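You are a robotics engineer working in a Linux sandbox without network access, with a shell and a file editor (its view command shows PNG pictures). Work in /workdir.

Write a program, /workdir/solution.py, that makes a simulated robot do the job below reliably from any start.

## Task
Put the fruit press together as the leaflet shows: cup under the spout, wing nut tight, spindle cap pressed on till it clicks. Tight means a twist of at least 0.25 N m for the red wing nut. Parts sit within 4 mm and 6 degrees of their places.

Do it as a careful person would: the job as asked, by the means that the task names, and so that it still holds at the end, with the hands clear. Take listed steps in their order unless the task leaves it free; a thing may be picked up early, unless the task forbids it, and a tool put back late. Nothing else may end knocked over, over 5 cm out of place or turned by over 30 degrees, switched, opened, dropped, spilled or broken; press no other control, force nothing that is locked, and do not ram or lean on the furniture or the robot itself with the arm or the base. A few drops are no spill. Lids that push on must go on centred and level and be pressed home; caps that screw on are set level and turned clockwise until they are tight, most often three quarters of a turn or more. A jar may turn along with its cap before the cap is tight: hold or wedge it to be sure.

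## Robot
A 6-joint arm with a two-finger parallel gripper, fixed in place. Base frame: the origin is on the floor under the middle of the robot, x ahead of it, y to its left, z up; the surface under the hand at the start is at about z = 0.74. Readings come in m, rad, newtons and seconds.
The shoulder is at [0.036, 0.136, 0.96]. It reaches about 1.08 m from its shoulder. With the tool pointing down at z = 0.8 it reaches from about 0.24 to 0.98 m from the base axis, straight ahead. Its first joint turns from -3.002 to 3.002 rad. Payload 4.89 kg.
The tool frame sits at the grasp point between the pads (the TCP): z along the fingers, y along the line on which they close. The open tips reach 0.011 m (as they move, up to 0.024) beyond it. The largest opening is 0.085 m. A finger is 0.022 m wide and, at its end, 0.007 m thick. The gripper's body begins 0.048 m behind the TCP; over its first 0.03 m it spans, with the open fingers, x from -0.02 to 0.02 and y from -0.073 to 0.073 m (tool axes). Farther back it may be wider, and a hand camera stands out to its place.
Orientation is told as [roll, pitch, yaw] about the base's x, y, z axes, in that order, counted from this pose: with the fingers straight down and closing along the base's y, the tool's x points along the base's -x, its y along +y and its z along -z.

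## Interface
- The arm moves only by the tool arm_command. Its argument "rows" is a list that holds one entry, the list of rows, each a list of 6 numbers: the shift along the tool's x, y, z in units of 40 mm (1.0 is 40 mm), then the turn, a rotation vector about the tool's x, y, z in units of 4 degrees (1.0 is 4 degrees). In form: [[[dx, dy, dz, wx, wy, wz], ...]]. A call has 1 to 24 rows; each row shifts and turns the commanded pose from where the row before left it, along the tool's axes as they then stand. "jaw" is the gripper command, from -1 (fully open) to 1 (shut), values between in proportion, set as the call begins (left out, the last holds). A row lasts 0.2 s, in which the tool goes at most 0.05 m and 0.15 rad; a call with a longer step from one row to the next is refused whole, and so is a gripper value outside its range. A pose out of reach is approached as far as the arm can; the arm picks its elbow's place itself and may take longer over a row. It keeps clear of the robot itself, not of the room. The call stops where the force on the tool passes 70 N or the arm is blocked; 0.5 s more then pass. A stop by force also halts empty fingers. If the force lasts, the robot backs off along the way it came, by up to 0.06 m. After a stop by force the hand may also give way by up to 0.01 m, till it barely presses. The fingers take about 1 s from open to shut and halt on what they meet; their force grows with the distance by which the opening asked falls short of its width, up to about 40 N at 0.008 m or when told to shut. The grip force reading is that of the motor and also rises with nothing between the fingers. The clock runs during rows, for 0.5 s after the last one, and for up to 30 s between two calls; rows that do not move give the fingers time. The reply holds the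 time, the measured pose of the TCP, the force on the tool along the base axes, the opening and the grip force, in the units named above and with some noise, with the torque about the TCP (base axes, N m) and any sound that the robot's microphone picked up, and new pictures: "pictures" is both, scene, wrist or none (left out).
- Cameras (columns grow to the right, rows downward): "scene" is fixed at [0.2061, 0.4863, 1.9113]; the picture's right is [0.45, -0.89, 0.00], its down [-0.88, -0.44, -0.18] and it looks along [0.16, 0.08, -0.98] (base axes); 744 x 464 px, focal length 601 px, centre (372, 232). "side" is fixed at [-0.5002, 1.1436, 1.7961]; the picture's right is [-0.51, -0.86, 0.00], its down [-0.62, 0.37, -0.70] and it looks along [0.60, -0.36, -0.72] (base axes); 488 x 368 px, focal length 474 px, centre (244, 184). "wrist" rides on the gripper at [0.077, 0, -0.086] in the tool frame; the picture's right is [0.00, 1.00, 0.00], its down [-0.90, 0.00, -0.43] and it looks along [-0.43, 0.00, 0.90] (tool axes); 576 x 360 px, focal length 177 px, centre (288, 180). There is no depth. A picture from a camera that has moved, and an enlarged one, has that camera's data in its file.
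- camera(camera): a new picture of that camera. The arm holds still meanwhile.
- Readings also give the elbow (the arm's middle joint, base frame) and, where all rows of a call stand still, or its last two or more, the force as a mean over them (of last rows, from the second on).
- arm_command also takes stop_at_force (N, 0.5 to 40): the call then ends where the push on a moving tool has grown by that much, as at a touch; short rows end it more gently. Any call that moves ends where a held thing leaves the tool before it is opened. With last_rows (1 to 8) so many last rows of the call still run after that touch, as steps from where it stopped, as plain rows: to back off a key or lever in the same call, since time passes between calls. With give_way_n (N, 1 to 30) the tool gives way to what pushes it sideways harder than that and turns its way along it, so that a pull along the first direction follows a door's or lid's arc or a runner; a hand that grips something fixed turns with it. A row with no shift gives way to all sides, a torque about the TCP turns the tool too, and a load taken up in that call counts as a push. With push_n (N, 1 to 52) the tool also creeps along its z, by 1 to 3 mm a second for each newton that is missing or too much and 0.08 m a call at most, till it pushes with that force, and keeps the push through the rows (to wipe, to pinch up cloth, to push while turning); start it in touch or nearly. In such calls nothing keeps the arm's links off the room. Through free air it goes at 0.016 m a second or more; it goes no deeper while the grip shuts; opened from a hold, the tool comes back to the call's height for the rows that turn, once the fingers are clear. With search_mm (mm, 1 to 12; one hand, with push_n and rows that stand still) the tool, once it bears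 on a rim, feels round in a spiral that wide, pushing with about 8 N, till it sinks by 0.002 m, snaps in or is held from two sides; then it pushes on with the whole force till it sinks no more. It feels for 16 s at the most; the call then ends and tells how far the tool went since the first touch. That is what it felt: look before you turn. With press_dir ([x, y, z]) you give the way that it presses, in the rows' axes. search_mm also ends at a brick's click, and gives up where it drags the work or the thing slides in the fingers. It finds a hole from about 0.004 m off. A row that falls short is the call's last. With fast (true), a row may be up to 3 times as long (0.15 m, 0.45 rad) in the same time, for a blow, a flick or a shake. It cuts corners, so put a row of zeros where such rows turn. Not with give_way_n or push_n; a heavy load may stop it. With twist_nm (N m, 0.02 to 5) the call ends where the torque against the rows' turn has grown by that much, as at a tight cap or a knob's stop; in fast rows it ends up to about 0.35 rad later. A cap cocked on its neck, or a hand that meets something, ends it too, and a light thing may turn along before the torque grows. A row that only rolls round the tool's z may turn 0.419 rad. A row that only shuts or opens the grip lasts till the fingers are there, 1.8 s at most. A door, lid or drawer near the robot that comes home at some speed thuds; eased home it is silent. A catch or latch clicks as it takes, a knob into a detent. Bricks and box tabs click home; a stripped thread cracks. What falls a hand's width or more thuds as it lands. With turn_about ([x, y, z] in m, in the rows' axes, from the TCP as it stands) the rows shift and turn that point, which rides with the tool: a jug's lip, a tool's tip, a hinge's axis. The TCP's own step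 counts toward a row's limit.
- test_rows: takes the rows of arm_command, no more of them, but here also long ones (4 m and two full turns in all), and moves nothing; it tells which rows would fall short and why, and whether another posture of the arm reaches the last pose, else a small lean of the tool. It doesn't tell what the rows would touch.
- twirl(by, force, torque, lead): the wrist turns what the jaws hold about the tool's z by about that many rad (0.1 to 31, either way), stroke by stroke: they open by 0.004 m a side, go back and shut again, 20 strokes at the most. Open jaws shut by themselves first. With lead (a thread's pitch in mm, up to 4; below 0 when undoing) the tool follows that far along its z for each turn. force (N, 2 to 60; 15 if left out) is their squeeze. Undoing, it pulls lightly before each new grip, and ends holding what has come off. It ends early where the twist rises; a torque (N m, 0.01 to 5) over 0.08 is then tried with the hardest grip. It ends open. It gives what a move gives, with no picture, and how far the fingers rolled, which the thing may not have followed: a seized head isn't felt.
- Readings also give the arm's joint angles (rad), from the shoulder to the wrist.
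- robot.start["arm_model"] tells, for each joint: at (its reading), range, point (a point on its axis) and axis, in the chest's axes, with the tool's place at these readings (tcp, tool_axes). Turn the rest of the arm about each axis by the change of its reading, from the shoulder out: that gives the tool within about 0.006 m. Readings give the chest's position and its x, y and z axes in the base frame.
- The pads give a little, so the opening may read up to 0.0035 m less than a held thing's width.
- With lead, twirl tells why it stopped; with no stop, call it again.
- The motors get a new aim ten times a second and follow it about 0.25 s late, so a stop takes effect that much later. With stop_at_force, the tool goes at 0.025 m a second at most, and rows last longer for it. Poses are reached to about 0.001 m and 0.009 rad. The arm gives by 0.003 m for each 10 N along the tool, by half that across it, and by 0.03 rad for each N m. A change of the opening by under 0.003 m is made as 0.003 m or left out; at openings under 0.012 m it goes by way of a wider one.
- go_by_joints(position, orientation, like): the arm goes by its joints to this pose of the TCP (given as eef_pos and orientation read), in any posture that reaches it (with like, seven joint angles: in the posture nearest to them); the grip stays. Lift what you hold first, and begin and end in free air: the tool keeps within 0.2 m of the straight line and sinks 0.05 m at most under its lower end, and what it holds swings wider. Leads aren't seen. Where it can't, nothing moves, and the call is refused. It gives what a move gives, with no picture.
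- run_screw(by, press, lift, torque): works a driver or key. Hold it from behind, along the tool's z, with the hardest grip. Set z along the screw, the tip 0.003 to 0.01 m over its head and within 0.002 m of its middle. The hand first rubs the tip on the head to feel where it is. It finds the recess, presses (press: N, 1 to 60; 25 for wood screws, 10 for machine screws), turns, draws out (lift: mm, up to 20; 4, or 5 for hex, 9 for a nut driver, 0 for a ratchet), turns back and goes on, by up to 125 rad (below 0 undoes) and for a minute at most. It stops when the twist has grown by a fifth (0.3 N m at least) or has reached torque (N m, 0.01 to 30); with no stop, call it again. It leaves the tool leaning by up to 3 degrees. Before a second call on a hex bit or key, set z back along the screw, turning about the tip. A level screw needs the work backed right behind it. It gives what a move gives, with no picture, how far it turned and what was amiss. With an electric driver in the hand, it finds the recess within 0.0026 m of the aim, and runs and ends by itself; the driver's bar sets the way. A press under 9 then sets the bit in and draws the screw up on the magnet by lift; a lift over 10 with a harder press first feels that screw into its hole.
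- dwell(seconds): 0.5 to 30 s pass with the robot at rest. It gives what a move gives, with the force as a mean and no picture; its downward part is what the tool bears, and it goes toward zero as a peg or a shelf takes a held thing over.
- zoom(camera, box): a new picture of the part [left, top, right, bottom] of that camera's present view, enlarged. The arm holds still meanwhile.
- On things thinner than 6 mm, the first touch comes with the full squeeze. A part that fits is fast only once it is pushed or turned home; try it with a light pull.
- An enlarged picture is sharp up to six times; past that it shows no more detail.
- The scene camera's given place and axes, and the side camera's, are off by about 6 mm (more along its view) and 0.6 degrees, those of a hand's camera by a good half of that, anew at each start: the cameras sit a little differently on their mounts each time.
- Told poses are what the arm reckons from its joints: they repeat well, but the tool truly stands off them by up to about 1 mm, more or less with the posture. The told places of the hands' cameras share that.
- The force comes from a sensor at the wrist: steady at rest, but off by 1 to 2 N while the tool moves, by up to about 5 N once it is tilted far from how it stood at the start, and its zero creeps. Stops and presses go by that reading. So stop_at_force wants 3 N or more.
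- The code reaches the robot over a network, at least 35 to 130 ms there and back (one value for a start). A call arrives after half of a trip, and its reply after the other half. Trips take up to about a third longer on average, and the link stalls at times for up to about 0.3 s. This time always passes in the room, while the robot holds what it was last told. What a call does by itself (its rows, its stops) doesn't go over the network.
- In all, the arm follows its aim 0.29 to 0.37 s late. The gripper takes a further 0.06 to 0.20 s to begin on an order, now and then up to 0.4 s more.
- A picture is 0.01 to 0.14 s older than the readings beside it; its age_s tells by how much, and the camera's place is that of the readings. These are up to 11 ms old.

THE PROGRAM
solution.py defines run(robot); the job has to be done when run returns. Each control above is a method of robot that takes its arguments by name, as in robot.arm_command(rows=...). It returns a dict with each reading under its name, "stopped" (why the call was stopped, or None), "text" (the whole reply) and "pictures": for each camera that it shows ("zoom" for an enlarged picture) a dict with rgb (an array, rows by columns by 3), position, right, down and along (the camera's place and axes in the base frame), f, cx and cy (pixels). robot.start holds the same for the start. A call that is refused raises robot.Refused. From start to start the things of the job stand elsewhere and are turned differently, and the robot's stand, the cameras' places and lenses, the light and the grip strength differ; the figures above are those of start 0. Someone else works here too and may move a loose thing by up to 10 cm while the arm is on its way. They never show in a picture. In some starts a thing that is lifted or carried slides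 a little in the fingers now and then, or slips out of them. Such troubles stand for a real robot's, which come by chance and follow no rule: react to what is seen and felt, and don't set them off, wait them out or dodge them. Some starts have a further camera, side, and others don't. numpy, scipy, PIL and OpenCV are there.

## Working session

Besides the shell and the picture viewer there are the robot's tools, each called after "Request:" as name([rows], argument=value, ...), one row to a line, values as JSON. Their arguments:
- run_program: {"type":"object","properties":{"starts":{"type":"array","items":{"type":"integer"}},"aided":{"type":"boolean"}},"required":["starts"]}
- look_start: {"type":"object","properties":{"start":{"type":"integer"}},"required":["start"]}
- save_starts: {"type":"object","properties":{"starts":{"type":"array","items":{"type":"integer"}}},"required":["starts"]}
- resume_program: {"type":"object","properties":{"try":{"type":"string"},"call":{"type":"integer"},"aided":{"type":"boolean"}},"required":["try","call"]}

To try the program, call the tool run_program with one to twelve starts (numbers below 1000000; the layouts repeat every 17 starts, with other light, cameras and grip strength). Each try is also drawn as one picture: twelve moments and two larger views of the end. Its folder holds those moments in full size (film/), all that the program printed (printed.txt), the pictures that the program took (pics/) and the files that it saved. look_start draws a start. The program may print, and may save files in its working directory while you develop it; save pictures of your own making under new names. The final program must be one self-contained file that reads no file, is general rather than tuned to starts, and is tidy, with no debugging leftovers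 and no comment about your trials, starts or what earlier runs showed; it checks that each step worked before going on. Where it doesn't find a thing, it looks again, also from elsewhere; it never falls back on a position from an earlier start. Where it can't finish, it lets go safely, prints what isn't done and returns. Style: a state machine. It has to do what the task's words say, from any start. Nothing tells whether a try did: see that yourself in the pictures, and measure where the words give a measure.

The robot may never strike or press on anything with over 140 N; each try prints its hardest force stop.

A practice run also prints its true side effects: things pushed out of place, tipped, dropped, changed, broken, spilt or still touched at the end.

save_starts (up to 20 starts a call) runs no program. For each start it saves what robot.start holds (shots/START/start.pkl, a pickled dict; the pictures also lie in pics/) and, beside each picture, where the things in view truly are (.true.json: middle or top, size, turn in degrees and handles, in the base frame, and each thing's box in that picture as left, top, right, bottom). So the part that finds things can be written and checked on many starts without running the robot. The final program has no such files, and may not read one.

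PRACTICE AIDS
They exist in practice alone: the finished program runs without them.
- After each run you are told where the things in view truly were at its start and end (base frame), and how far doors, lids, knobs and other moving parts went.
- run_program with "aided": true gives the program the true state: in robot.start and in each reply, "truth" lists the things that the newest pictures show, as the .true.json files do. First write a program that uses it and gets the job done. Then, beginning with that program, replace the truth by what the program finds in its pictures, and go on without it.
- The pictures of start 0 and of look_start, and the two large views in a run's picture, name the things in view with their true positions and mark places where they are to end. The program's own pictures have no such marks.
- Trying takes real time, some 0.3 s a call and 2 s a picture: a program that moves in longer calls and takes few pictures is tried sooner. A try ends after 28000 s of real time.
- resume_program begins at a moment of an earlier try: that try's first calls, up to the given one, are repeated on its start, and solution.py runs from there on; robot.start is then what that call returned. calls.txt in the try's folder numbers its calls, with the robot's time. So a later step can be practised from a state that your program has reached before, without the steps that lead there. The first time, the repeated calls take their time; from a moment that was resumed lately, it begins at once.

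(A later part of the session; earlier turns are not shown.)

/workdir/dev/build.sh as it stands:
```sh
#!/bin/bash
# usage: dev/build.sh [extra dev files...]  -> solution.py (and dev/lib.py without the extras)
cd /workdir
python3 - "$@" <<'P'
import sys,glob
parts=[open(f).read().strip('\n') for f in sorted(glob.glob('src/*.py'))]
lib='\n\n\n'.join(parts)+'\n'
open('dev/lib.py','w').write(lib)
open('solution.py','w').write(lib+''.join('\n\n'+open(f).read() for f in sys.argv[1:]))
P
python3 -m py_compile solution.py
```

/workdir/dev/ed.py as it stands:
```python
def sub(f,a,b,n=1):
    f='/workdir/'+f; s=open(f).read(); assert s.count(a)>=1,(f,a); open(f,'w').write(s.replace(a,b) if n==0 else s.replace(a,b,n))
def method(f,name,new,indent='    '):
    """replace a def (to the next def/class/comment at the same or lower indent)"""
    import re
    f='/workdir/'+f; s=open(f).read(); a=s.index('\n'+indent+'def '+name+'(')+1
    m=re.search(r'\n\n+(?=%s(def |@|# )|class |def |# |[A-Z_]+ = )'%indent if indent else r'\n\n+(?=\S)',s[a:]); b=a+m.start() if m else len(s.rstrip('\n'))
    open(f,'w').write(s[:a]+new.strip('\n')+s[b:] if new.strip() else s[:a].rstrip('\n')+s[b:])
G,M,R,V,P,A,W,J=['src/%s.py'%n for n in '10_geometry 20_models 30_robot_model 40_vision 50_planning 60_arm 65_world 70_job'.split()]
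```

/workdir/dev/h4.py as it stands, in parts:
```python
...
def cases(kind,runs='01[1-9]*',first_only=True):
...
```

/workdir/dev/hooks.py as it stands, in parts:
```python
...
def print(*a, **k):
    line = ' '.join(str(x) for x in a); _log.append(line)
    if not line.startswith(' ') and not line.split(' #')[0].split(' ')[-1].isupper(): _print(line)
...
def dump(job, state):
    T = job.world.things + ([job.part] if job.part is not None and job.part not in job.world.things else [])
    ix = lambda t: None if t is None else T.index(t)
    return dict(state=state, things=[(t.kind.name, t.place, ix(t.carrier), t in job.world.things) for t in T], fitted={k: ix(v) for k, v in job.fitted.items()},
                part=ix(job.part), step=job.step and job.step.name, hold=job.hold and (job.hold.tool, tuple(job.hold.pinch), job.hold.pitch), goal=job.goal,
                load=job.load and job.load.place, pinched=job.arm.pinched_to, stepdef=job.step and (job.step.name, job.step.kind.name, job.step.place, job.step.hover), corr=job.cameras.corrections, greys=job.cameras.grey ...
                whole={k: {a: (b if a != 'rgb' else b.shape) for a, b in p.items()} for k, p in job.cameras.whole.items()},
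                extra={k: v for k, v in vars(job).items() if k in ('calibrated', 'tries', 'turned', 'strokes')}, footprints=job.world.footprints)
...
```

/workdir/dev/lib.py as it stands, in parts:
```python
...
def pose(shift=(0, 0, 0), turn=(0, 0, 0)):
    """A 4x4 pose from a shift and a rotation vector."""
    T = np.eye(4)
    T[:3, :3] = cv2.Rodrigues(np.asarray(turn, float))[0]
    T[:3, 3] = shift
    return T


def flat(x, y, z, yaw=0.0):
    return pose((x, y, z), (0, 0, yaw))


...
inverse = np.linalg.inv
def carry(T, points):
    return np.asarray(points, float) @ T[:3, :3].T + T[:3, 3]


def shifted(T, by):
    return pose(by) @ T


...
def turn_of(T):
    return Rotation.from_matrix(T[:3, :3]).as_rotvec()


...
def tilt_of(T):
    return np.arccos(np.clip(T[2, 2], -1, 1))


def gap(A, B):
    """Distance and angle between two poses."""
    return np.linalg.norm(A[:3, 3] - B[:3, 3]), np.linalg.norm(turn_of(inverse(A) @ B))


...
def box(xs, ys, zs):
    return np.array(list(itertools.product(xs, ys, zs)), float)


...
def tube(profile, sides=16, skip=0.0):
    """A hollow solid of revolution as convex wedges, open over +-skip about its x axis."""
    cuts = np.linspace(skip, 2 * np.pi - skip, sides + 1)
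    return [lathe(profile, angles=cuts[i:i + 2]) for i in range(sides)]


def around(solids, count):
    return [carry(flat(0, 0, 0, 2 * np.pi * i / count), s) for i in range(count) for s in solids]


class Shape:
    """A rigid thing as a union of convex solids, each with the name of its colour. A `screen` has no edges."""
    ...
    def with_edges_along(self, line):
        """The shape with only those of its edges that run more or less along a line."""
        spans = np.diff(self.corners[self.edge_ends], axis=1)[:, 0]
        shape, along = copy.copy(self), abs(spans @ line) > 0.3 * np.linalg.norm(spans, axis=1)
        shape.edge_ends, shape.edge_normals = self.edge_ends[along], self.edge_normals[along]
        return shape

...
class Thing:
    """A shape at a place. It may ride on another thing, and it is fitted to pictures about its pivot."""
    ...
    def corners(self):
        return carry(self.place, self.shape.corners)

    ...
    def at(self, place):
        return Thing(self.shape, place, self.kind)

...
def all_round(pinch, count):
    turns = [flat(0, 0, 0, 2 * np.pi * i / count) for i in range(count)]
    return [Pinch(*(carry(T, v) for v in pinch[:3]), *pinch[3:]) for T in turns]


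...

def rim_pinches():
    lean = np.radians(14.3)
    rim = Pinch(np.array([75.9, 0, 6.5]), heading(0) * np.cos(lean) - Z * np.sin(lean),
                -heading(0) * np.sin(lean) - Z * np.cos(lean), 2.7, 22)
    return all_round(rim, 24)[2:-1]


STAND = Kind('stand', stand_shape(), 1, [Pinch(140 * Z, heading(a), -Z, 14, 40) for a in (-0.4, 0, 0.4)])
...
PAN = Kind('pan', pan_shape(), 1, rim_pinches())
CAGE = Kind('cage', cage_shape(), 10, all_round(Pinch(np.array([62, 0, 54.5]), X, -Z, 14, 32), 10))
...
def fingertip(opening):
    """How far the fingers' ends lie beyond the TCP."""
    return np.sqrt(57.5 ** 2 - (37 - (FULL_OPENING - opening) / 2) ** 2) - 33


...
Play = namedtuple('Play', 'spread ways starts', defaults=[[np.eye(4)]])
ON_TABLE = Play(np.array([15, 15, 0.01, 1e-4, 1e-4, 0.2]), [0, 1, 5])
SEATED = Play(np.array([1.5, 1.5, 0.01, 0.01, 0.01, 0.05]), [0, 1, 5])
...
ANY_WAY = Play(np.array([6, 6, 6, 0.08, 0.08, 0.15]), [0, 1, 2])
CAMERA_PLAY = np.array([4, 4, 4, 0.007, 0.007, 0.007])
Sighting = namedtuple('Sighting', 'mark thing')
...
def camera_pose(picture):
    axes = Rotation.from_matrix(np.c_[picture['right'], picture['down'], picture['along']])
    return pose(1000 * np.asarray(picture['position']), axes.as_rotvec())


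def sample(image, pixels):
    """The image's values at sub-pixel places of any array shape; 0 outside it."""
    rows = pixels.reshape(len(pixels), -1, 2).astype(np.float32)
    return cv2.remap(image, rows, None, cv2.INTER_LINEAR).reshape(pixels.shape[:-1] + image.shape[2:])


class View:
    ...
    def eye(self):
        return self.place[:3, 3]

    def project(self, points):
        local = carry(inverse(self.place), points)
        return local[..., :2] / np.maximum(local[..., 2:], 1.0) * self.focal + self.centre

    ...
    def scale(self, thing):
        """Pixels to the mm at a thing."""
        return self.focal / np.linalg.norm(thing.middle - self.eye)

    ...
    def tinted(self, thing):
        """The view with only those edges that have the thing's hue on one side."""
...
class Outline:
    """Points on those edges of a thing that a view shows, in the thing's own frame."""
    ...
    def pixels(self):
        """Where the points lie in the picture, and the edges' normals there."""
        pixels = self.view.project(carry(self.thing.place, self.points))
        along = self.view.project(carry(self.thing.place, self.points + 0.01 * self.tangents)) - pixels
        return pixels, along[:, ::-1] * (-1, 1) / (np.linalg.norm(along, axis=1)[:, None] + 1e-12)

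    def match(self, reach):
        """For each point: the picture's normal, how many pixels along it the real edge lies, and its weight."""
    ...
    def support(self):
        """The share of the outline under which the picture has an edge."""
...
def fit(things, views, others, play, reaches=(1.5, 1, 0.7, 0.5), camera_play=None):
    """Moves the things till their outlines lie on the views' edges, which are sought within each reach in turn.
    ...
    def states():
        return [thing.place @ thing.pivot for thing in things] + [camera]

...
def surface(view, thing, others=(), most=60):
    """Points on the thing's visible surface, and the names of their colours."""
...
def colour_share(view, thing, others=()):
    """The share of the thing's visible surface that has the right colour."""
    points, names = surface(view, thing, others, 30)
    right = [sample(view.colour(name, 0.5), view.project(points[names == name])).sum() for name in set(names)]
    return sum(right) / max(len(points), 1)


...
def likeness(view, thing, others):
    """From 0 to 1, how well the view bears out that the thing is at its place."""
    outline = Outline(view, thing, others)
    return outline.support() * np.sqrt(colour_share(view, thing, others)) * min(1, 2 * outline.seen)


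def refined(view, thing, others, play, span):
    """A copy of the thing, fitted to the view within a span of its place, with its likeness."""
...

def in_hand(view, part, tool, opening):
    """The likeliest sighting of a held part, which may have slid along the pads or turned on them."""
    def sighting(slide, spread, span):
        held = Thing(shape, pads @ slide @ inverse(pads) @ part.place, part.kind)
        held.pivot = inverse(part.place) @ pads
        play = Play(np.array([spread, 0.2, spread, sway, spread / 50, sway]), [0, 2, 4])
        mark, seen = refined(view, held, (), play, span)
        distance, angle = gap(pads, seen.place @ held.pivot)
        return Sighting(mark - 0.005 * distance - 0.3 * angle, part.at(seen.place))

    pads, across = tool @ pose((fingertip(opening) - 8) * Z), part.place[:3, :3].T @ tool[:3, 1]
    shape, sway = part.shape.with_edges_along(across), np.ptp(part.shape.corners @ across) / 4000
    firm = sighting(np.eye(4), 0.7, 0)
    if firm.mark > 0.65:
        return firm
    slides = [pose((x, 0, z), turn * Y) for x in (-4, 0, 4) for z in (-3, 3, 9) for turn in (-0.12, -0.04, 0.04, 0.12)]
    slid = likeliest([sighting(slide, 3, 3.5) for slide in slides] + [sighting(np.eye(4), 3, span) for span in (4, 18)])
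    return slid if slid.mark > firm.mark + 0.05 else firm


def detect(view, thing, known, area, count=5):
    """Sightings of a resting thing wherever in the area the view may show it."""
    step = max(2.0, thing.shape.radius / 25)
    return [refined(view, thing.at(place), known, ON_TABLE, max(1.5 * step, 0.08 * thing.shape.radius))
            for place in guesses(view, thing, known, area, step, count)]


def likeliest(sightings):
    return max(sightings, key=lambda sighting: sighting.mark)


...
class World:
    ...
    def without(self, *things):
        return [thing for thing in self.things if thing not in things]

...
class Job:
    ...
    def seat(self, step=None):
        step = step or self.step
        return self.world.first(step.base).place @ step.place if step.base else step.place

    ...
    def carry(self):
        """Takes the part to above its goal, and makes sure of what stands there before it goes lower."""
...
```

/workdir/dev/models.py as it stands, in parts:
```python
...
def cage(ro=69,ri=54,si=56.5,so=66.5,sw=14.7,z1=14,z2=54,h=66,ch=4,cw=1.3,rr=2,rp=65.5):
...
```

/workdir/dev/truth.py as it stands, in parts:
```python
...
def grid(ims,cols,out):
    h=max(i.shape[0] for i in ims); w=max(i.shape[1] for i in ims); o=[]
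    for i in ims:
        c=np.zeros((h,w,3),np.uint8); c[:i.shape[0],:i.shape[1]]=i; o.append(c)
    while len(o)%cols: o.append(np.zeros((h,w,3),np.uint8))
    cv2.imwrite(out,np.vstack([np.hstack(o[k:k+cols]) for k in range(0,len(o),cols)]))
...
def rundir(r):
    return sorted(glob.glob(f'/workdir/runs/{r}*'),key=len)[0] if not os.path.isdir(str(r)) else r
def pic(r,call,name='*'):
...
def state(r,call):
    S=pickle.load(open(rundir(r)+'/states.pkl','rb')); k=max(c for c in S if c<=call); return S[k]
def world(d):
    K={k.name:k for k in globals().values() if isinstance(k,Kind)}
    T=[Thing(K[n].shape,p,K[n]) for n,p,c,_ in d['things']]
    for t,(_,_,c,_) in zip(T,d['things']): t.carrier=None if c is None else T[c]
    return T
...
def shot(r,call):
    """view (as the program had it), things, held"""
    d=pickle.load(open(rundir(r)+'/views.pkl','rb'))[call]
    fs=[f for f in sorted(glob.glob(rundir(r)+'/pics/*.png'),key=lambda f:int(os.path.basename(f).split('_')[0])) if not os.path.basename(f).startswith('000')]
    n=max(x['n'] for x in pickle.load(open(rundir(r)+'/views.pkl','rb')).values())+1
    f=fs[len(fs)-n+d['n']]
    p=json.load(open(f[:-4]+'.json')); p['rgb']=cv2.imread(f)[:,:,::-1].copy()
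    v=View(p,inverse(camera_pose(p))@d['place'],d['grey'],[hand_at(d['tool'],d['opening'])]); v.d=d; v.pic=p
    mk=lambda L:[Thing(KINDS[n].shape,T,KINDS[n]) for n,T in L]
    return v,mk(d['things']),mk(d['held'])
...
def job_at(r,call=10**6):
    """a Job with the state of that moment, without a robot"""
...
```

View /workdir/pics/m1.png

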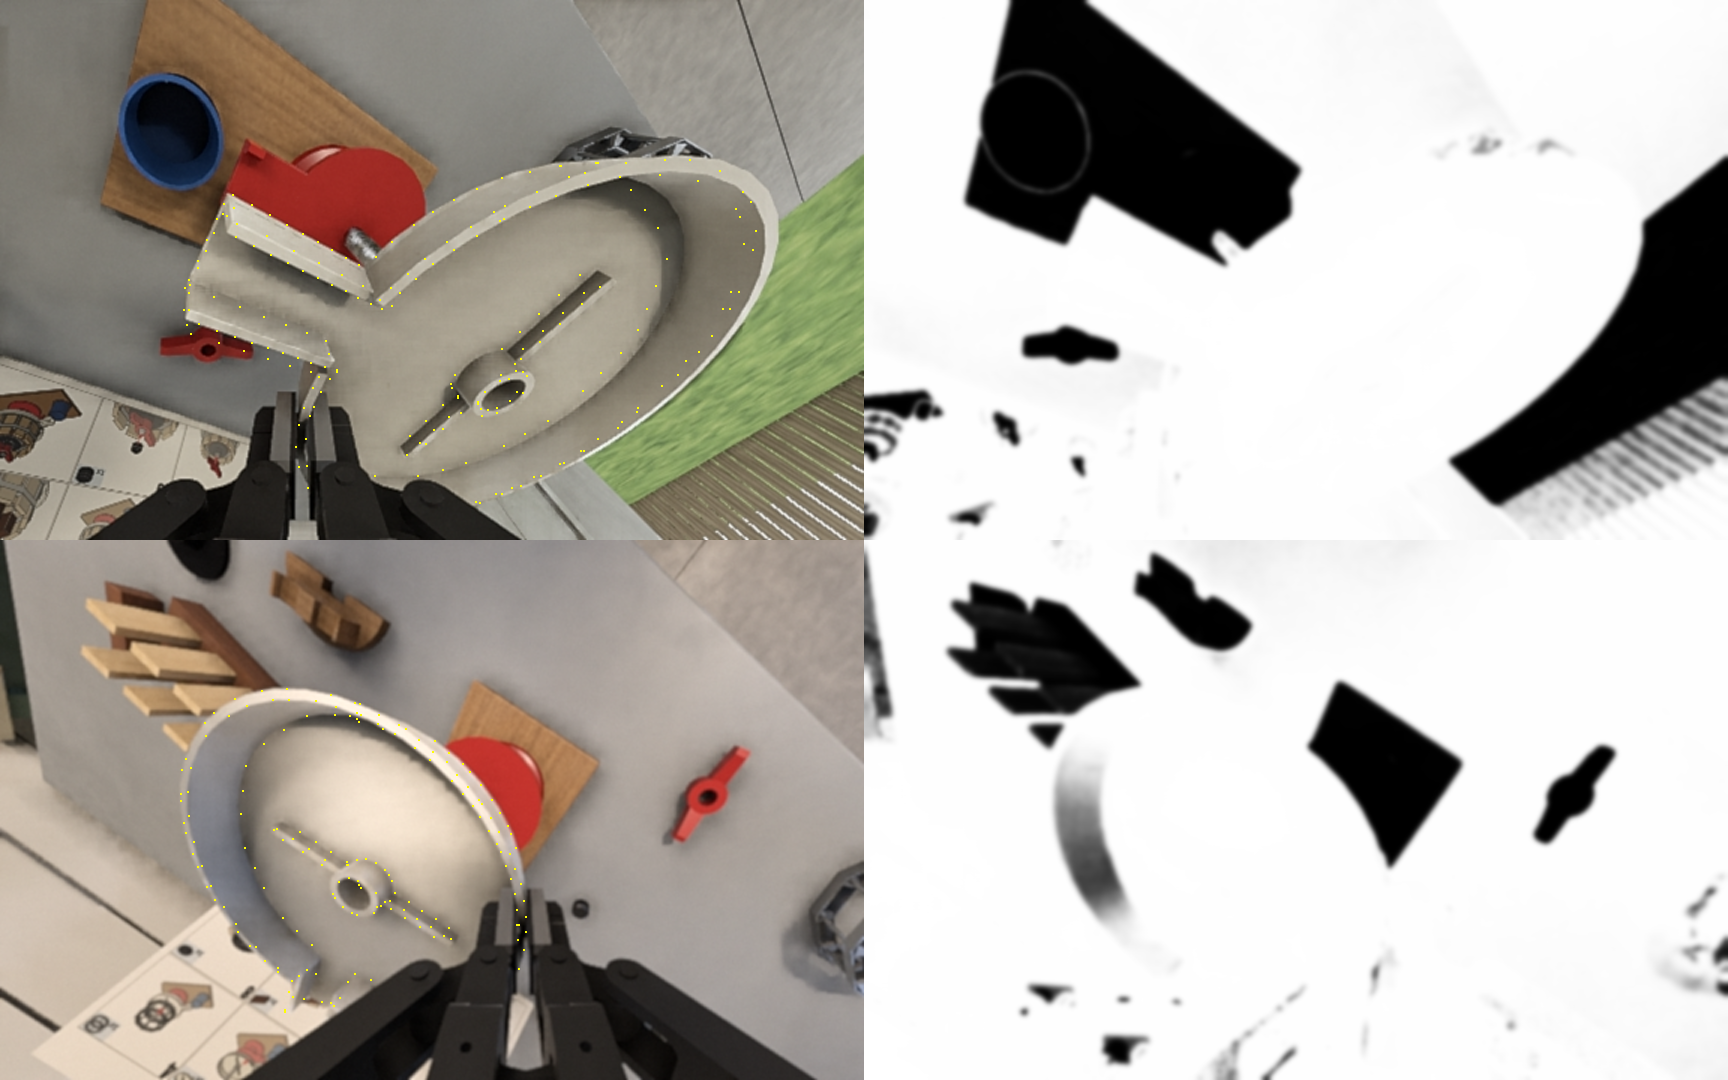

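```bash
cd /workdir/dev && cat > _t.py <<'E'
from h4 import *
out=[]
for i,(r,c,v,p,after,true,own) in enumerate(cases(PAN,'01[1-6]*')):
    if i%2!=int(sys.argv[1]): continue
    tool=v.d['tool']; pads=tool@pose((fingertip(v.d['opening'])-8)*Z); d=state(r,c)
    best=[]
    for a in np.radians([-5,-2.5,0,2.5,5]):
      for b in np.radians([-6,-3,0,3,6]):
        h=p.at(pads@pose(turn=(a,0,b))@inverse(pads)@p.place); h.pivot=inverse(h.place)@pads
        fit([h],[v],(),Play(np.array([3,1,4,.1,.1,.1]),[]),(5,4,3,2,1.5,1,.7,.5))
        best.append((Outline(v,h).support(),h))
    best.sort(key=lambda x:-x[0]); m,h=best[0]; D=inverse(p.place)@h.place; tip=d['hold'][1][0]; a=np.arctan2(tip[1],tip[0]); Q=flat(0,0,0,-a)@D@flat(0,0,0,a)
    print('%-12s'%r,'az %4.0f pitch %3.0f w %.1f'%(np.degrees(a),np.degrees(d['hold'][2]),v.d['opening']),'%.2f>%.2f'%(Outline(v,p).support(),m),'centre(rad,tan,z)',Q[:3,3],'turn',np.degrees(turn_of(Q)),'n',sum(gap(h.place,g.place)[0]<1 for _,g in best))
    pickle.dump(h.place,open('/tmp/pan_%s.pkl'%r,'wb'))
E
export OMP_NUM_THREADS=1 OPENBLAS_NUM_THREADS=1; python3 _t.py 0 > /tmp/a.txt & python3 _t.py 1 > /tmp/b.txt; wait; cat /tmp/a.txt /tmp/b.txt | sort -k3 -n
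```

```text
016_start6   az -165 pitch  -0 w 4.0 0.17>0.54 centre(rad,tan,z) [1.27 2.09 0.57] turn [-0.56 -0.82 -2.01] n 4
016_start9   az -150 pitch  -0 w 4.5 0.27>0.73 centre(rad,tan,z) [0.01 1.1  0.58] turn [-0.52  0.23 -0.52] n 3
011_start11  az -120 pitch   0 w 4.5 0.32>0.50 centre(rad,tan,z) [ 0.83 -0.33  1.39] turn [-0.3  -0.99  0.75] n 1
012_start12  az  -45 pitch   0 w 4.9 0.48>0.69 centre(rad,tan,z) [ 0.27 -0.33  1.41] turn [-0.05  0.14  0.34] n 3
013_start12  az  -45 pitch   0 w 4.9 0.46>0.67 centre(rad,tan,z) [ 0.03 -0.59  0.59] turn [-0.16 -0.05  0.04] n 3
016_start16  az  -45 pitch  -0 w 4.8 0.56>0.75 centre(rad,tan,z) [-0.93  0.63 -1.57] turn [0.03 0.59 0.81] n 2
016_start0   az   30 pitch  15 w 4.4 0.19>0.64 centre(rad,tan,z) [0.01 0.85 4.44] turn [-0.23  2.47 -1.41] n 5
016_start3   az   60 pitch  -0 w 3.6 0.23>0.45 centre(rad,tan,z) [ 0.47 -0.45 -1.23] turn [ 2.33 -0.43  2.61] n 4
012_start14  az   75 pitch   0 w 3.7 0.26>0.68 centre(rad,tan,z) [ 0.17 -2.02  1.28] turn [0.02 0.36 1.39] n 4
013_start14  az   75 pitch   0 w 4.0 0.25>0.64 centre(rad,tan,z) [ 0.44 -2.21  1.86] turn [-0.22  0.5   1.19] n 4
016_start14  az   75 pitch  -0 w 3.7 0.25>0.66 centre(rad,tan,z) [ 0.15 -2.44  0.94] turn [0.07 0.42 1.95] n 6
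011_start1   az  120 pitch   0 w 4.4 0.46>0.54 centre(rad,tan,z) [0.25 0.32 0.17] turn [0.29 0.3  0.04] n 3
016_start1   az  120 pitch  -0 w 4.4 0.39>0.55 centre(rad,tan,z) [0.23 0.65 0.39] turn [ 0.49  0.44 -0.91] n 2
011_start4   az  150 pitch   0 w 4.8 0.35>0.68 centre(rad,tan,z) [-0.21 -1.11 -0.16] turn [-0.23 -0.5   1.09] n 4
012_start4   az  150 pitch   0 w 4.8 0.30>0.68 centre(rad,tan,z) [ 0.09 -0.73  0.87] turn [ 0.23 -0.51 -0.37] n 3
013_start4   az  150 pitch   0 w 4.8 0.32>0.67 centre(rad,tan,z) [-0.3  -0.86  0.22] turn [ 0.27 -0.43 -0.39] n 3
016_start15  az  150 pitch  -0 w 4.5 0.32>0.61 centre(rad,tan,z) [ 0.38 -0.75  1.97] turn [0.91 0.06 0.72] n 2
013_start12  az  165 pitch   0 w 4.0 0.27>0.71 centre(rad,tan,z) [ 0.74 -2.1  -0.25] turn [ 0.61 -0.58  1.73] n 4
```

```bash
cd /workdir/dev && cat > _e.py <<'E'
from ed import *
sub(M,"    return all_round(rim, 24)[2:-1]","    return all_round(rim, 20)[2:-1]")
sub(M,"def rim_pinches():\n","def rim_pinches():\n    \"\"\"The pan's wall has twenty flats, and the pads hold it steady only on the middle of one.\"\"\"\n")
method(V,'in_hand','''
def in_hand(view, part, tool, opening):
    """The likeliest sighting of a held part, which may have slid down between the pads or turned on them."""
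    def sighting(place, reaches):
        held = Thing(crosswise, place)
        held.pivot = inverse(part.place) @ pads
        fit([held], [view], (), Play(np.array([2, 0.3, 3, sway, 0.06, sway]), []), reaches)
        mark = Outline(view, held).support() * sample(view.tint, view.project(carry(held.place, face))).mean() ** 2
        slide = held.place @ held.pivot
        doubt = np.linalg.norm((slide - pads)[:3, 3] * (0.025, 0.025, 0.005)) + 0.5 * gap(pads, slide)[1]
        return Sighting(mark - doubt, part.at(held.place))

    view, face = view.tinted(part), carry(inverse(part.place), surface(view, part)[0])
    pads, across = tool @ pose((fingertip(opening) - 8) * Z), part.place[:3, :3].T @ tool[:3, 1]
    crosswise, sway = part.shape.with_edges_along(across), np.ptp(part.shape.corners @ across) / 4000
    turns = [turn * Y for turn in (0, -0.04, 0.04, -0.08, 0.08)] + [sway * way for way in (X, -X, Z, -Z) if sway > 0.02]
    starts = [shifted(pads @ pose(turn=turn) @ inverse(pads) @ part.place, -down * Z) for down in (0, 3, 6, 9) for turn in turns]
    best = likeliest([sighting(place, (2.5, 2, 1.5, 1, 0.7, 0.5)) for place in starts])
    return likeliest([best, sighting(best.thing.place, (4, 3, 2, 1.5, 1, 0.7, 0.5))])


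def let_down(view, part, others, play, height):
    """The likeliest sighting of a part that was let go at its place, but may be caught up to so high, or aslant."""
    seated = likeliest([refined(view, part.at(part.place @ start), others, play, 3) for start in play.starts])
    starts = [pose(up * Z, 0.09 * way) for up in np.arange(2, height, 5) for way in (0 * X, X, -X, Y, -Y)]
    caught = likeliest([refined(view, part.at(part.place @ start), others, ANY_WAY, 4) for start in starts])
    return caught if caught.mark > seated.mark + 0.1 else seated
''',indent='')
E
python3 _e.py && ./build.sh && cat > k1.py <<'E'
from truth import *
import time
n=0
for r in sorted(glob.glob('/workdir/runs/'+sys.argv[2])):
    if not os.path.exists(r+'/views.pkl'): continue
    V=pickle.load(open(r+'/views.pkl','rb')); S=pickle.load(open(r+'/states.pkl','rb')); out=''
    n+=1
    if n%2!=int(sys.argv[1]): continue
    for c in V:
        if not V[c]['name'].endswith(' check') or 'detour' in V[c]['name'] or 'nearer' in V[c]['name']: continue
        try: v,T,H=shot(r,c); j=job_at(r,c-1)
        except Exception as e: continue
        if j.step is None: continue
        p=j.part.at(j.seat()@j.goal@pose(-j.step.aim)); O=j.world.without(j.part); t0=time.time()
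        s=refined(v,p,O,SEATED,3)
        starts = [pose(up * Z, 0.09 * way) for up in np.arange(2, 14, 5) for way in (0 * X, X, -X, Y, -Y)]
        k=likeliest([refined(v, p.at(p.place @ start), O, ANY_WAY, 4) for start in starts]); D=inverse(p.place)@k.thing.place
        name=V[c]['name'][:-6].replace('stave ','s')
        out+=' %s:%.2f%+.2f'%(name,s.mark,k.mark-s.mark)+('[%d %.0f %.0f %.0f t%.0f]'%(c,*D[:3,3],np.degrees(tilt_of(D))) if k.mark>s.mark+.06 else '')
    print(os.path.basename(r),out,flush=True)
E
export OMP_NUM_THREADS=1 OPENBLAS_NUM_THREADS=1; time (python3 k1.py 0 '01[1-6]*' > /tmp/a.txt & python3 k1.py 1 '01[1-6]*' > /tmp/b.txt; wait); cat /tmp/a.txt /tmp/b.txt
```

```text
011_start10  cup:0.93+0.01
011_start4  cup:0.89+0.01 pan:0.65+0.00 cage:0.49+0.03 s3:0.83-0.04 s4:0.80-0.04 s2:0.82-0.06 s5:0.88-0.07 s1:0.86-0.07 s6:0.87+0.01 s10:0.84-0.05 s7:0.66+0.17[236 -1 -2 3 t2] s9:0.82-0.03 s8:0.93-0.01 board 1:0.74-0.07
012_start14  pan:0.49+0.13[53 1 1 2 t0]
013_start12  pan:0.60-0.03 pan:0.52+0.09[91 -2 -1 1 t0] board 1:0.67+0.02 board 2:0.75+0.03
013_start4  pan:0.65+0.01 board 1:0.82+0.00 board 2:0.80+0.01 block 2:0.77+0.09[100 -2 -1 -2 t1] block 1:0.75+0.09[119 -2 -1 -1 t2] plate:0.77+0.01
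015_start4  wing nut:0.34-0.01
016_start1  cup:0.93+0.01
016_start15  cup:0.80+0.06[35 1 -0 1 t1] pan:0.44+0.07[87 -1 1 1 t1] cage:0.35+0.08[117 -0 -1 1 t1] s3:0.80+0.02 s4:0.73+0.03 s2:0.80+0.04 s5:0.82+0.02 s1:0.84+0.02 s6:0.76+0.07[250 5 0 6 t5] s10:0.79+0.06 s7:0.69+0.06[289 -7 1 6 t3]
016_start3  cup:0.86-0.00
016_start8  cup:0.82+0.08[68 0 -1 1 t0]
011_start1  cup:0.92+0.01 pan:0.48-0.02 cage:0.39+0.02 s4:0.79-0.04 s5:0.71+0.02 s3:0.79-0.01 s6:0.81-0.02 s2:0.78-0.03 s7:0.75+0.02 s1:0.86-0.03 s8:0.79+0.00
011_start11  cup:0.81+0.02 pan:0.53+0.05 cage:0.40+0.06 s4:0.83-0.03
012_start12  pan:0.61+0.06
012_start4  pan:0.61+0.03 board 1:0.81+0.03
013_start14  pan:0.42+0.20[37 -0 -0 2 t0] board 1:0.67+0.13[59 1 -0 1 t1]
014_start4  wing nut:0.34-0.00
016_start0  cup:0.89-0.00
016_start14  cup:0.68+0.21[68 0 -0 2 t0] pan:0.51+0.12[90 -0 -0 2 t0] cage:0.36+0.11[108 0 0 1 t1] s6:0.82+0.02 s5:0.84-0.00 s7:0.80+0.02 s4:0.84-0.03 s8:0.78-0.01 s3:0.81+0.01 s9:0.81+0.01 s2:0.80+0.01 s10:0.85-0.00 s1:0.75+0.12[307 -5 -0 5 t1]
016_start16  cup:0.84+0.12[35 -2 -1 -1 t1] pan:0.56+0.16[211 -0 1 -2 t0] cage:0.41+0.10[229 -1 -0 -2 t0] s3:0.79+0.01 s2:0.84+0.01 s4:0.86-0.01 s1:0.72+0.15[306 -2 1 -1 t1] s5:0.86+0.02 s10:0.83+0.02 s6:0.86+0.02 s9:0.81+0.03 s7:0.64+0.21[414 0 1 -4 t2] s8:0.80+0.01 s8:0.80+0.03
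016_start6  cup:0.73+0.11[53 0 -1 1 t1] pan:0.38+0.15[77 -1 -0 1 t0] cage:0.31+0.07[95 -0 -0 2 t1] s4:0.70+0.05 s4:0.57+0.08[184 0 -1 3 t1] s5:0.69+0.07[205 -6 -3 5 t2] s3:0.69+0.06[225 -5 -1 5 t2] s6:0.75+0.05 s2:0.69+0.09[263 -4 -1 4 t1] s7:0.74+0.02 s1:0.63+0.09[301 -5 -1 6 t3] s8:0.72+0.04 s10:0.52+0.13[340 -9 1 8 t4] s9:0.51+0.14[359 -9 -1 8 t4]
016_start9  cup:0.95-0.00 pan:0.31+0.30[129 1 0 6 t6] cage:0.27+0.08[183 -1 3 6 t5]
real	1m7.476s
user	1m51.662s
sys	0m1.032s
```

```bash
cd /workdir/dev && cat > _t.py <<'E'
from truth import *
ims=[]
for r,c in (('011_start4',None),('016_start14',108)):
    V=pickle.load(open(rundir(r)+'/views.pkl','rb')); c=c or [k for k in V if V[k]['name']=='cage check'][0]
    v,T,H=shot(r,c); cage=[t for t in T if t.kind is CAGE][0]
    o=Outline(v,cage,T); print(r,c,o.support(),colour_share(v,cage,T),o.seen)
    k=2.6; im=cv2.resize(v.rgb[:,:,::-1].astype(np.uint8),None,fx=k,fy=k,interpolation=cv2.INTER_CUBIC); raw=im.copy()
    o=Outline(v,cage,T,most=1500,spacing=2); _,off,w=o.match(1.5); g=np.exp(-(off/1.5)**4)*np.sqrt(w)
    for (u,y),s in zip((o.pixels()[0]+.5)*k-.5,g): im[int(y):int(y)+2,int(u):int(u)+2]=(0,255,0) if s>.4 else (0,0,255)
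    p=(v.project(cage.middle)*k).astype(int); sl=np.s_[max(p[1]-400,0):p[1]+400,max(p[0]-430,0):p[0]+430]
    ims+=[raw[sl],im[sl]]
grid(ims,2,'/workdir/pics/m1.png')
E
python3 _t.py
```

```text
011_start4 72 0.5153701230177943 0.9559258 0.8171611868484362
016_start14 108 0.3767746001114078 0.8226982 0.8165728077232502
```

View /workdir/pics/m1.png

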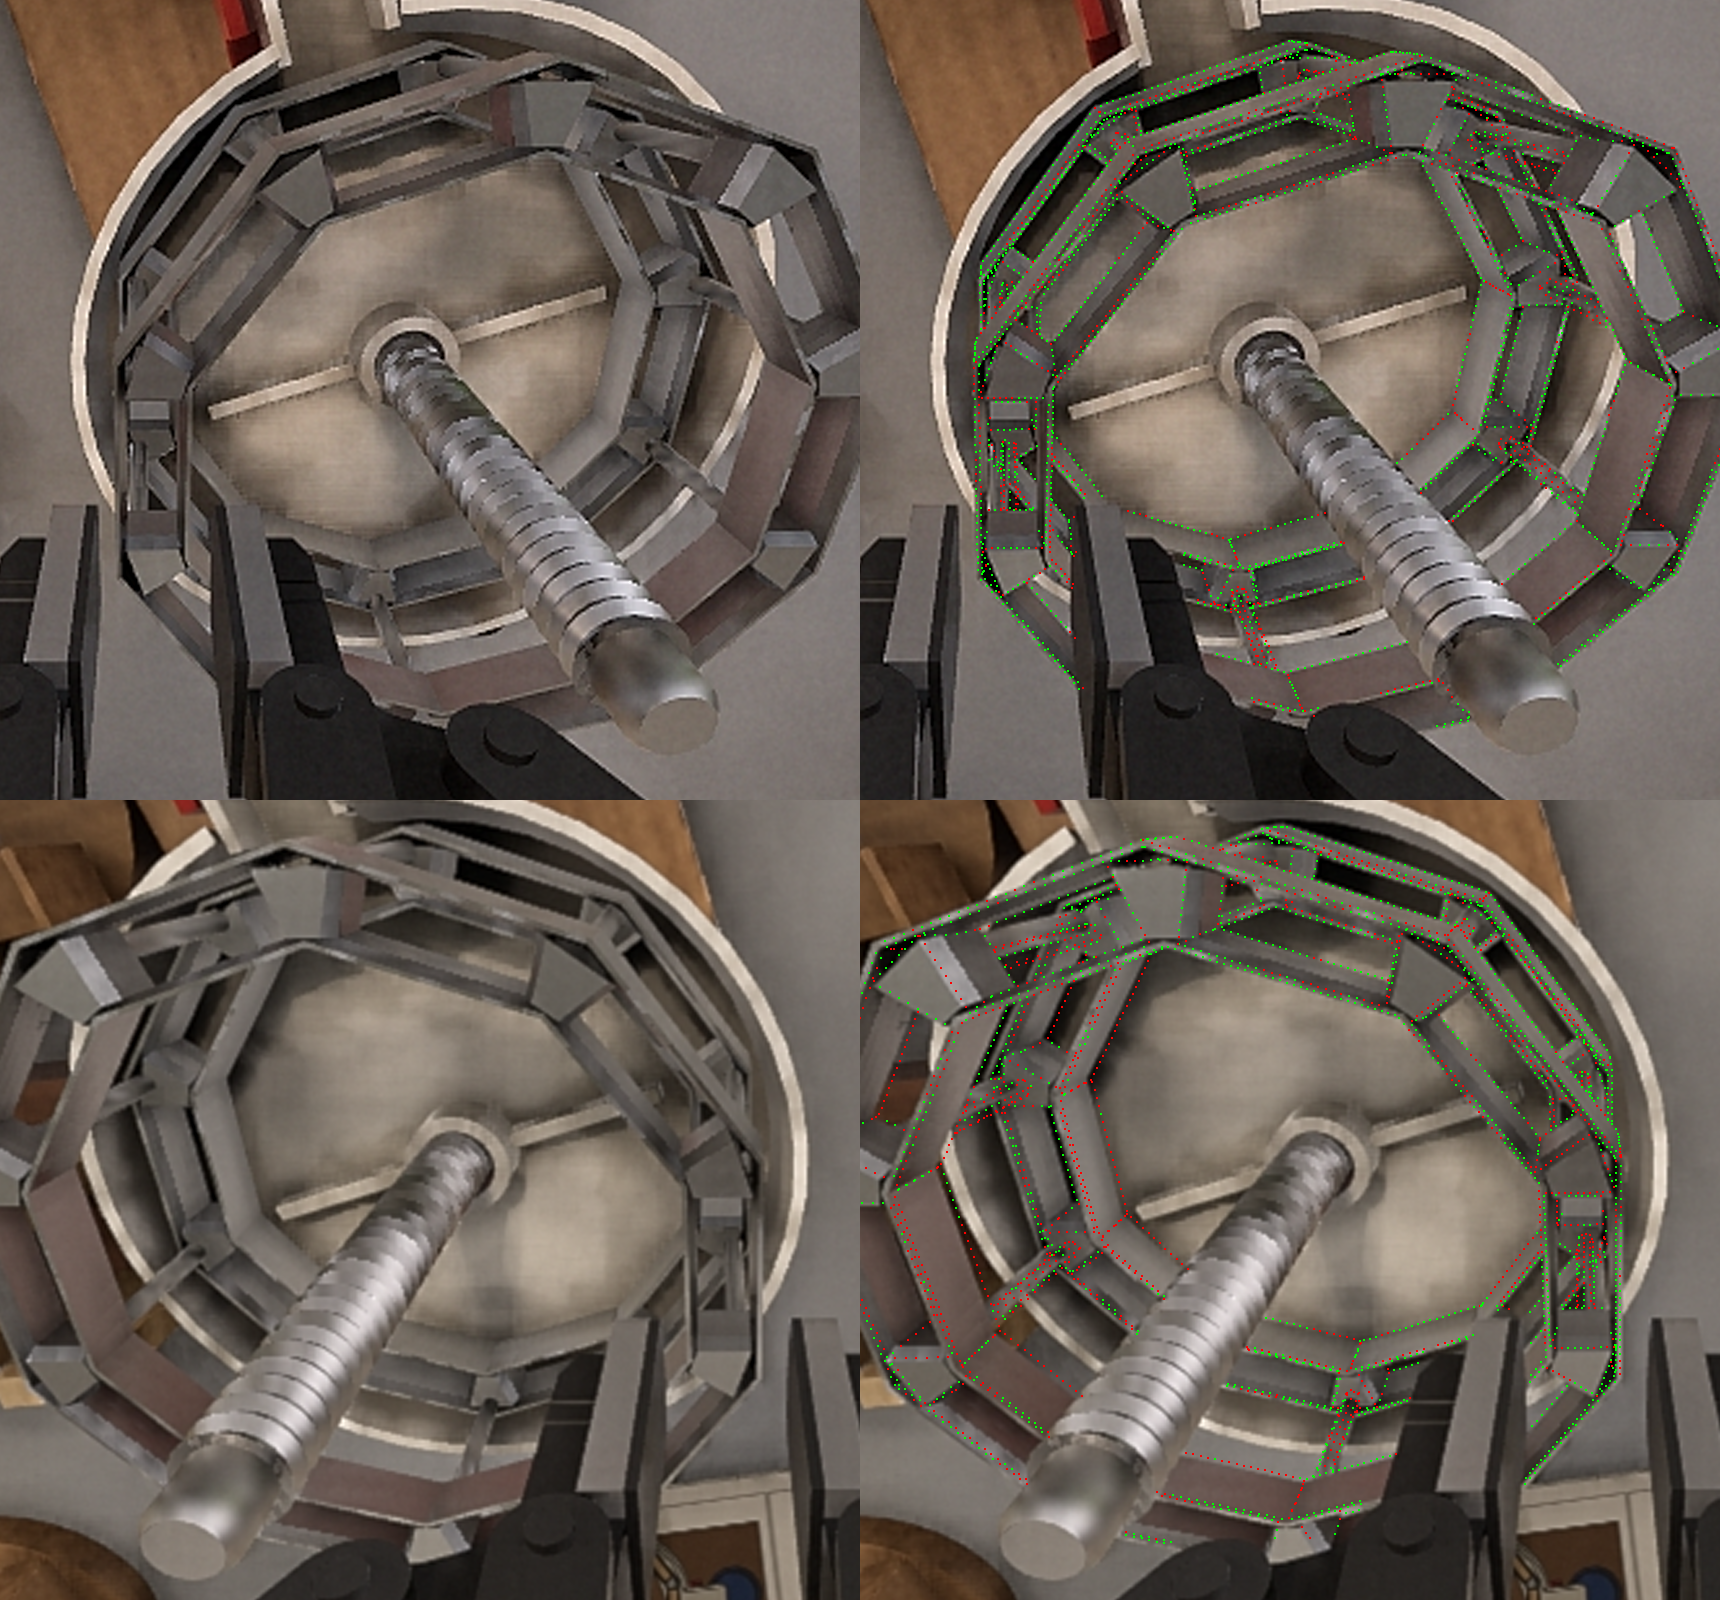

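```bash
cd /workdir/dev && cat > c2.py <<'E'
from truth import *
import lib
def unbias(v):
    s=cv2.GaussianBlur(v.rgb,(0,0),0.9); level=cv2.blur(cv2.dilate(s,np.ones((9,9)))+cv2.erode(s,np.ones((9,9))),(3,3))/2+20
    v.slopes=cv2.Sobel(s,-1,1,0,scale=0.1125)/level,cv2.Sobel(s,-1,0,1,scale=0.1125)/level; v.memo={}
n=0
for r in sorted(glob.glob('/workdir/runs/016*')):
    if not os.path.exists(r+'/views.pkl'): continue
    n+=1
    if n%2!=int(sys.argv[1]): continue
    V=pickle.load(open(r+'/views.pkl','rb')); C=[c for c in V if V[c]['name'].strip()=='calibrate'][-4:]
    near=[c for c in V if V[c]['name'] in('cup aim','cup check','pan aim','pan check','cage aim')][:5]
    for mode in (0,1):
        S=[shot(r,c) for c in C]; views=[s[0] for s in S]; T=S[-1][1]; stand=[t for t in T if t.kind is STAND][0]
        for v in views:
            if mode: unbias(v)
            v.place=camera_pose(v.pic)
        fit([stand], views, T, ON_TABLE, (8, 6, 4)); K=fit([stand], views, T, ON_TABLE, (6, 5, 4, 3, 2, 1.5, 1, 0.8), CAMERA_PLAY)
        out='%-12s %d cam %s %s m %.2f |'%(os.path.basename(r),mode,K[:3,3],np.degrees(turn_of(K)),np.mean([likeness(v,stand,T) for v in views]))
        for c in near:
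            v,T2,H=shot(r,c); v.place=camera_pose(v.pic)@K
            if mode: unbias(v)
            p=[t for t in T2 if t.kind.name==V[c]['name'].split()[0]][0]
            m,q=likeliest([refined(v,p.at(shifted(p.place,z*Z)),T2,Play(np.array([6,6,6,.01,.01,.1]),[0,1,2]),3) for z in (-2,0,2)])
            out+=' %s %+.1f(%.2f)'%(V[c]['name'][:5],(q.place-p.place)[2,3],m)
        print(out,flush=True)
E
export OMP_NUM_THREADS=1 OPENBLAS_NUM_THREADS=1; time (python3 c2.py 0 > /tmp/a.txt & python3 c2.py 1 > /tmp/b.txt; wait); cat /tmp/a.txt /tmp/b.txt
```

```text
016_start1   0 cam [-1.15  2.91 -3.83] [-0.36 -0.06  0.02] m 0.54 | cup a -0.7(0.94) cup c -0.2(0.93) pan a +0.5(0.49)
016_start1   1 cam [-1.26  3.04 -4.  ] [-0.34 -0.04  0.03] m 0.55 | cup a -0.3(0.93) cup c +0.1(0.94) pan a +0.7(0.53)
016_start15  0 cam [ 4.22  1.38 -7.34] [-0.24 -0.12  0.02] m 0.54 | cup a +0.2(0.92) cup c +0.7(0.86) pan a +1.7(0.63) pan a +1.6(0.63) pan c +1.4(0.52)
016_start15  1 cam [ 4.04  1.53 -7.12] [-0.19 -0.08 -0.02] m 0.54 | cup a +0.1(0.92) cup c +0.6(0.87) pan a +1.5(0.66) pan a +1.4(0.66) pan c +0.3(0.48)
016_start3   0 cam [ 0.13 -1.56 -2.96] [0.12 0.19 0.14] m 0.62 | cup a -0.1(0.90) cup c +0.0(0.86) pan a +1.0(0.64)
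016_start3   1 cam [ 0.11 -1.48 -2.9 ] [0.14 0.2  0.11] m 0.61 | cup a -0.1(0.91) cup c -0.0(0.87) pan a +0.9(0.65)
016_start8   0 cam [-1.3   0.73 -5.19] [ 0.11  0.03 -0.18] m 0.59 | cup a +0.9(0.92) cup c +0.9(0.89)
016_start8   1 cam [-1.43  0.87 -4.99] [ 0.14  0.05 -0.16] m 0.59 | cup a +0.8(0.92) cup c +0.8(0.90)
016_start0   0 cam [-1.75  0.89  4.02] [-0.08 -0.43 -0.28] m 0.58 | cup a -0.1(0.94) cup c +0.0(0.89) pan a +1.2(0.63)
016_start0   1 cam [-1.84  1.03  4.05] [-0.06 -0.41 -0.28] m 0.59 | cup a -0.0(0.94) cup c +0.1(0.90) pan a +1.1(0.64)
016_start14  0 cam [ 0.14 -1.78 -0.42] [-0.06  0.27  0.01] m 0.59 | cup a +0.9(0.90) cup c +1.5(0.90) pan a +1.2(0.67) pan c +1.4(0.63) cage  +0.7(0.54)
016_start14  1 cam [ 0.1  -1.7  -0.29] [-0.04  0.28 -0.  ] m 0.59 | cup a +0.8(0.91) cup c +1.4(0.90) pan a +1.1(0.66) pan c +1.3(0.64) cage  +0.7(0.56)
016_start16  0 cam [-2.1   0.08 -8.47] [ 0.26  0.07 -0.12] m 0.52 | cup a -1.3(0.87) cup c +0.5(0.96) pan a -0.3(0.73) pan c -0.1(0.71) cage  -0.8(0.57)
016_start16  1 cam [-1.93  0.04 -8.6 ] [ 0.26  0.04 -0.11] m 0.51 | cup a -1.3(0.90) cup c +0.5(0.95) pan a -0.1(0.72) pan c +0.0(0.71) cage  -0.7(0.60)
016_start6   0 cam [-3.14 -2.81  8.23] [ 0.27 -0.04 -0.01] m 0.54 | cup a +0.1(0.89) cup a -0.1(0.87) cup c +0.5(0.85) pan a +1.3(0.60) pan c +1.3(0.51)
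016_start6   1 cam [-3.46 -2.92  8.03] [ 0.26  0.01 -0.01] m 0.56 | cup a +0.5(0.88) cup a +0.1(0.90) cup c +0.7(0.86) pan a +1.4(0.63) pan c +1.4(0.56)
016_start9   0 cam [ 2.08 -0.66 -1.58] [-0.05  0.22  0.07] m 0.64 | cup a -0.3(0.89) cup c -0.3(0.94) pan a +0.5(0.70) pan c +1.4(0.37) cage  +0.3(0.56)
016_start9   1 cam [ 2.03 -0.62 -1.65] [-0.05  0.24  0.05] m 0.64 | cup a -0.2(0.89) cup c -0.2(0.93) pan a +0.6(0.70) pan c +1.4(0.38) cage  +0.4(0.58)
real	0m19.905s
user	0m31.325s
sys	0m0.421s
```

```bash
cd /workdir/dev && cat > d4.py <<'E'
from truth import *
P0=dict(rt=81.3,rti=78.3,h=22,rb=75.6,rfi=74.05,fl=4,bo=12,bi=8.5,bh=16,rl=48,rw=2,rh=10,sl=118,so=14,si=11,sh=20,skip=.165)
def shape(p):
    ri0=p['rfi']-(p['rti']-p['rfi'])*p['fl']/(p['h']-p['fl'])
    wall = tube([(ri0, 0), (p['rb'], 0), (p['rt'], p['h']), (p['rti'], p['h'])], 30, skip=p['skip'])
    floor = tube([(p['bi'], 0), (ri0+.2, 0), (p['rfi']+.2, p['fl']), (p['bi'], p['fl'])], 32)
    boss = tube([(p['bi'], p['fl']), (p['bo'], p['fl']), (p['bo'], p['bh']), (p['bi'], p['bh'])], 16)
    ribs = around([box((-p['rw'], p['rw']), (10, p['rl']), (p['fl'], p['rh']))], 2)
    spout = [box((74, p['sl']), (p['si'] * s, p['so'] * s), (0, p['sh'])) for s in (-1, 1)] + [box((68, p['sl']), (-p['si'], p['si']), (0, p['fl']))]
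    return Shape(white=wall + floor + boss + ribs + spout)
D=[]
for r in sorted(glob.glob('/workdir/runs/01[1-6]*')):
    if not os.path.exists(r+'/views.pkl'): continue
    V=pickle.load(open(r+'/views.pkl','rb'))
    for n in ('pan aim','pan check'):
        for c in [c for c in V if V[c]['name']==n][:1]:
            if n=='pan check' and 'start9' in r: continue
            v,T,H=shot(r,c); p=[t for t in T if t.kind is PAN][0]; D.append([v,p.place,[t for t in T if t is not p and t.kind is STAND]])
print(len(D))
# Gauss-Newton on dims with per-picture pose (x,y,z,yaw), z held by a prior
p=dict(P0); keys=[k for k in p if k!='skip']
for it in range(4):
    S=shape(p); dS={k:(shape({**p,k:p[k]+.05}).corners-S.corners)/.05 for k in keys}
    N=np.eye(len(keys))*3; b=-3*np.array([p[k]-P0[k] for k in keys]); zs=[]; ms=[]
    a,e=S.corners[S.edge_ends.T]
    for d in D:
        v,place,O=d; t=Thing(S,place,PAN); fit([t],[v],O,Play(np.array([5,5,1e-3,1e-4,1e-4,.1]),[]),(2,1.5,1,.7)); d[1]=t.place
        o=Outline(v,t,O,most=900); n,off,w=o.match(1.0*v.scale(t)); w=w/(1+(off/(.8*v.scale(t)))**2)**2; ms.append(o.support())
        s=np.clip(np.einsum('pec,ec->pe',o.points[:,None]-a,e-a)/((e-a)**2).sum(1),0,1); dist=np.linalg.norm(a+s[...,None]*(e-a)-o.points[:,None],axis=2); k=dist.argmin(1); s=s[np.arange(len(k)),k][:,None]
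        px=v.project(carry(t.place,o.points)); J=lambda m:((v.project(carry(t.place,o.points+.01*m))-px)*n).sum(1)/.01
        A=np.stack([J(dS[q][S.edge_ends[k,0]]*(1-s)+dS[q][S.edge_ends[k,1]]*s) for q in keys],1)
        B=np.stack([J(X+0*o.points),J(Y+0*o.points),J(Z+0*o.points),J(np.cross(Z,o.points))],1)
        w=w/v.scale(t)**2; BB=B.T@(B*w[:,None])+np.diag([0,0,30,0]); AB=A.T@(B*w[:,None]); K=AB@np.linalg.inv(BB)
        N+=A.T@(A*w[:,None])-K@AB.T; b+=A.T@(w*off)-K@(B.T@(w*off))
    x=np.linalg.solve(N,b)
    for k,dx in zip(keys,x): p[k]+=dx
    print('%.3f'%np.mean(ms),{k:round(float(v),1) for k,v in p.items()},flush=True)
E
time python3 d4.py
```

```text
31
0.607 {'rt': 81.6, 'rti': 78.4, 'h': 22.0, 'rb': 76.0, 'rfi': 74.0, 'fl': 3.9, 'bo': 12.0, 'bi': 8.4, 'bh': 16.1, 'rl': 48.1, 'rw': 2.0, 'rh': 9.8, 'sl': 118.2, 'so': 14.0, 'si': 11.1, 'sh': 20.0, 'skip': 0.2}
0.663 {'rt': 81.7, 'rti': 78.4, 'h': 22.0, 'rb': 76.1, 'rfi': 73.9, 'fl': 3.8, 'bo': 12.1, 'bi': 8.4, 'bh': 16.1, 'rl': 48.1, 'rw': 2.0, 'rh': 9.7, 'sl': 118.4, 'so': 14.0, 'si': 11.1, 'sh': 20.1, 'skip': 0.2}
0.676 {'rt': 81.8, 'rti': 78.5, 'h': 22.0, 'rb': 76.2, 'rfi': 74.0, 'fl': 3.8, 'bo': 12.1, 'bi': 8.4, 'bh': 16.1, 'rl': 48.1, 'rw': 2.0, 'rh': 9.7, 'sl': 118.5, 'so': 14.0, 'si': 11.2, 'sh': 20.1, 'skip': 0.2}
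0.678 {'rt': 81.8, 'rti': 78.5, 'h': 22.1, 'rb': 76.2, 'rfi': 73.9, 'fl': 3.8, 'bo': 12.1, 'bi': 8.4, 'bh': 16.1, 'rl': 48.1, 'rw': 2.0, 'rh': 9.7, 'sl': 118.6, 'so': 14.1, 'si': 11.2, 'sh': 20.2, 'skip': 0.2}
real	0m15.430s
user	0m27.314s
sys	0m0.506s
```

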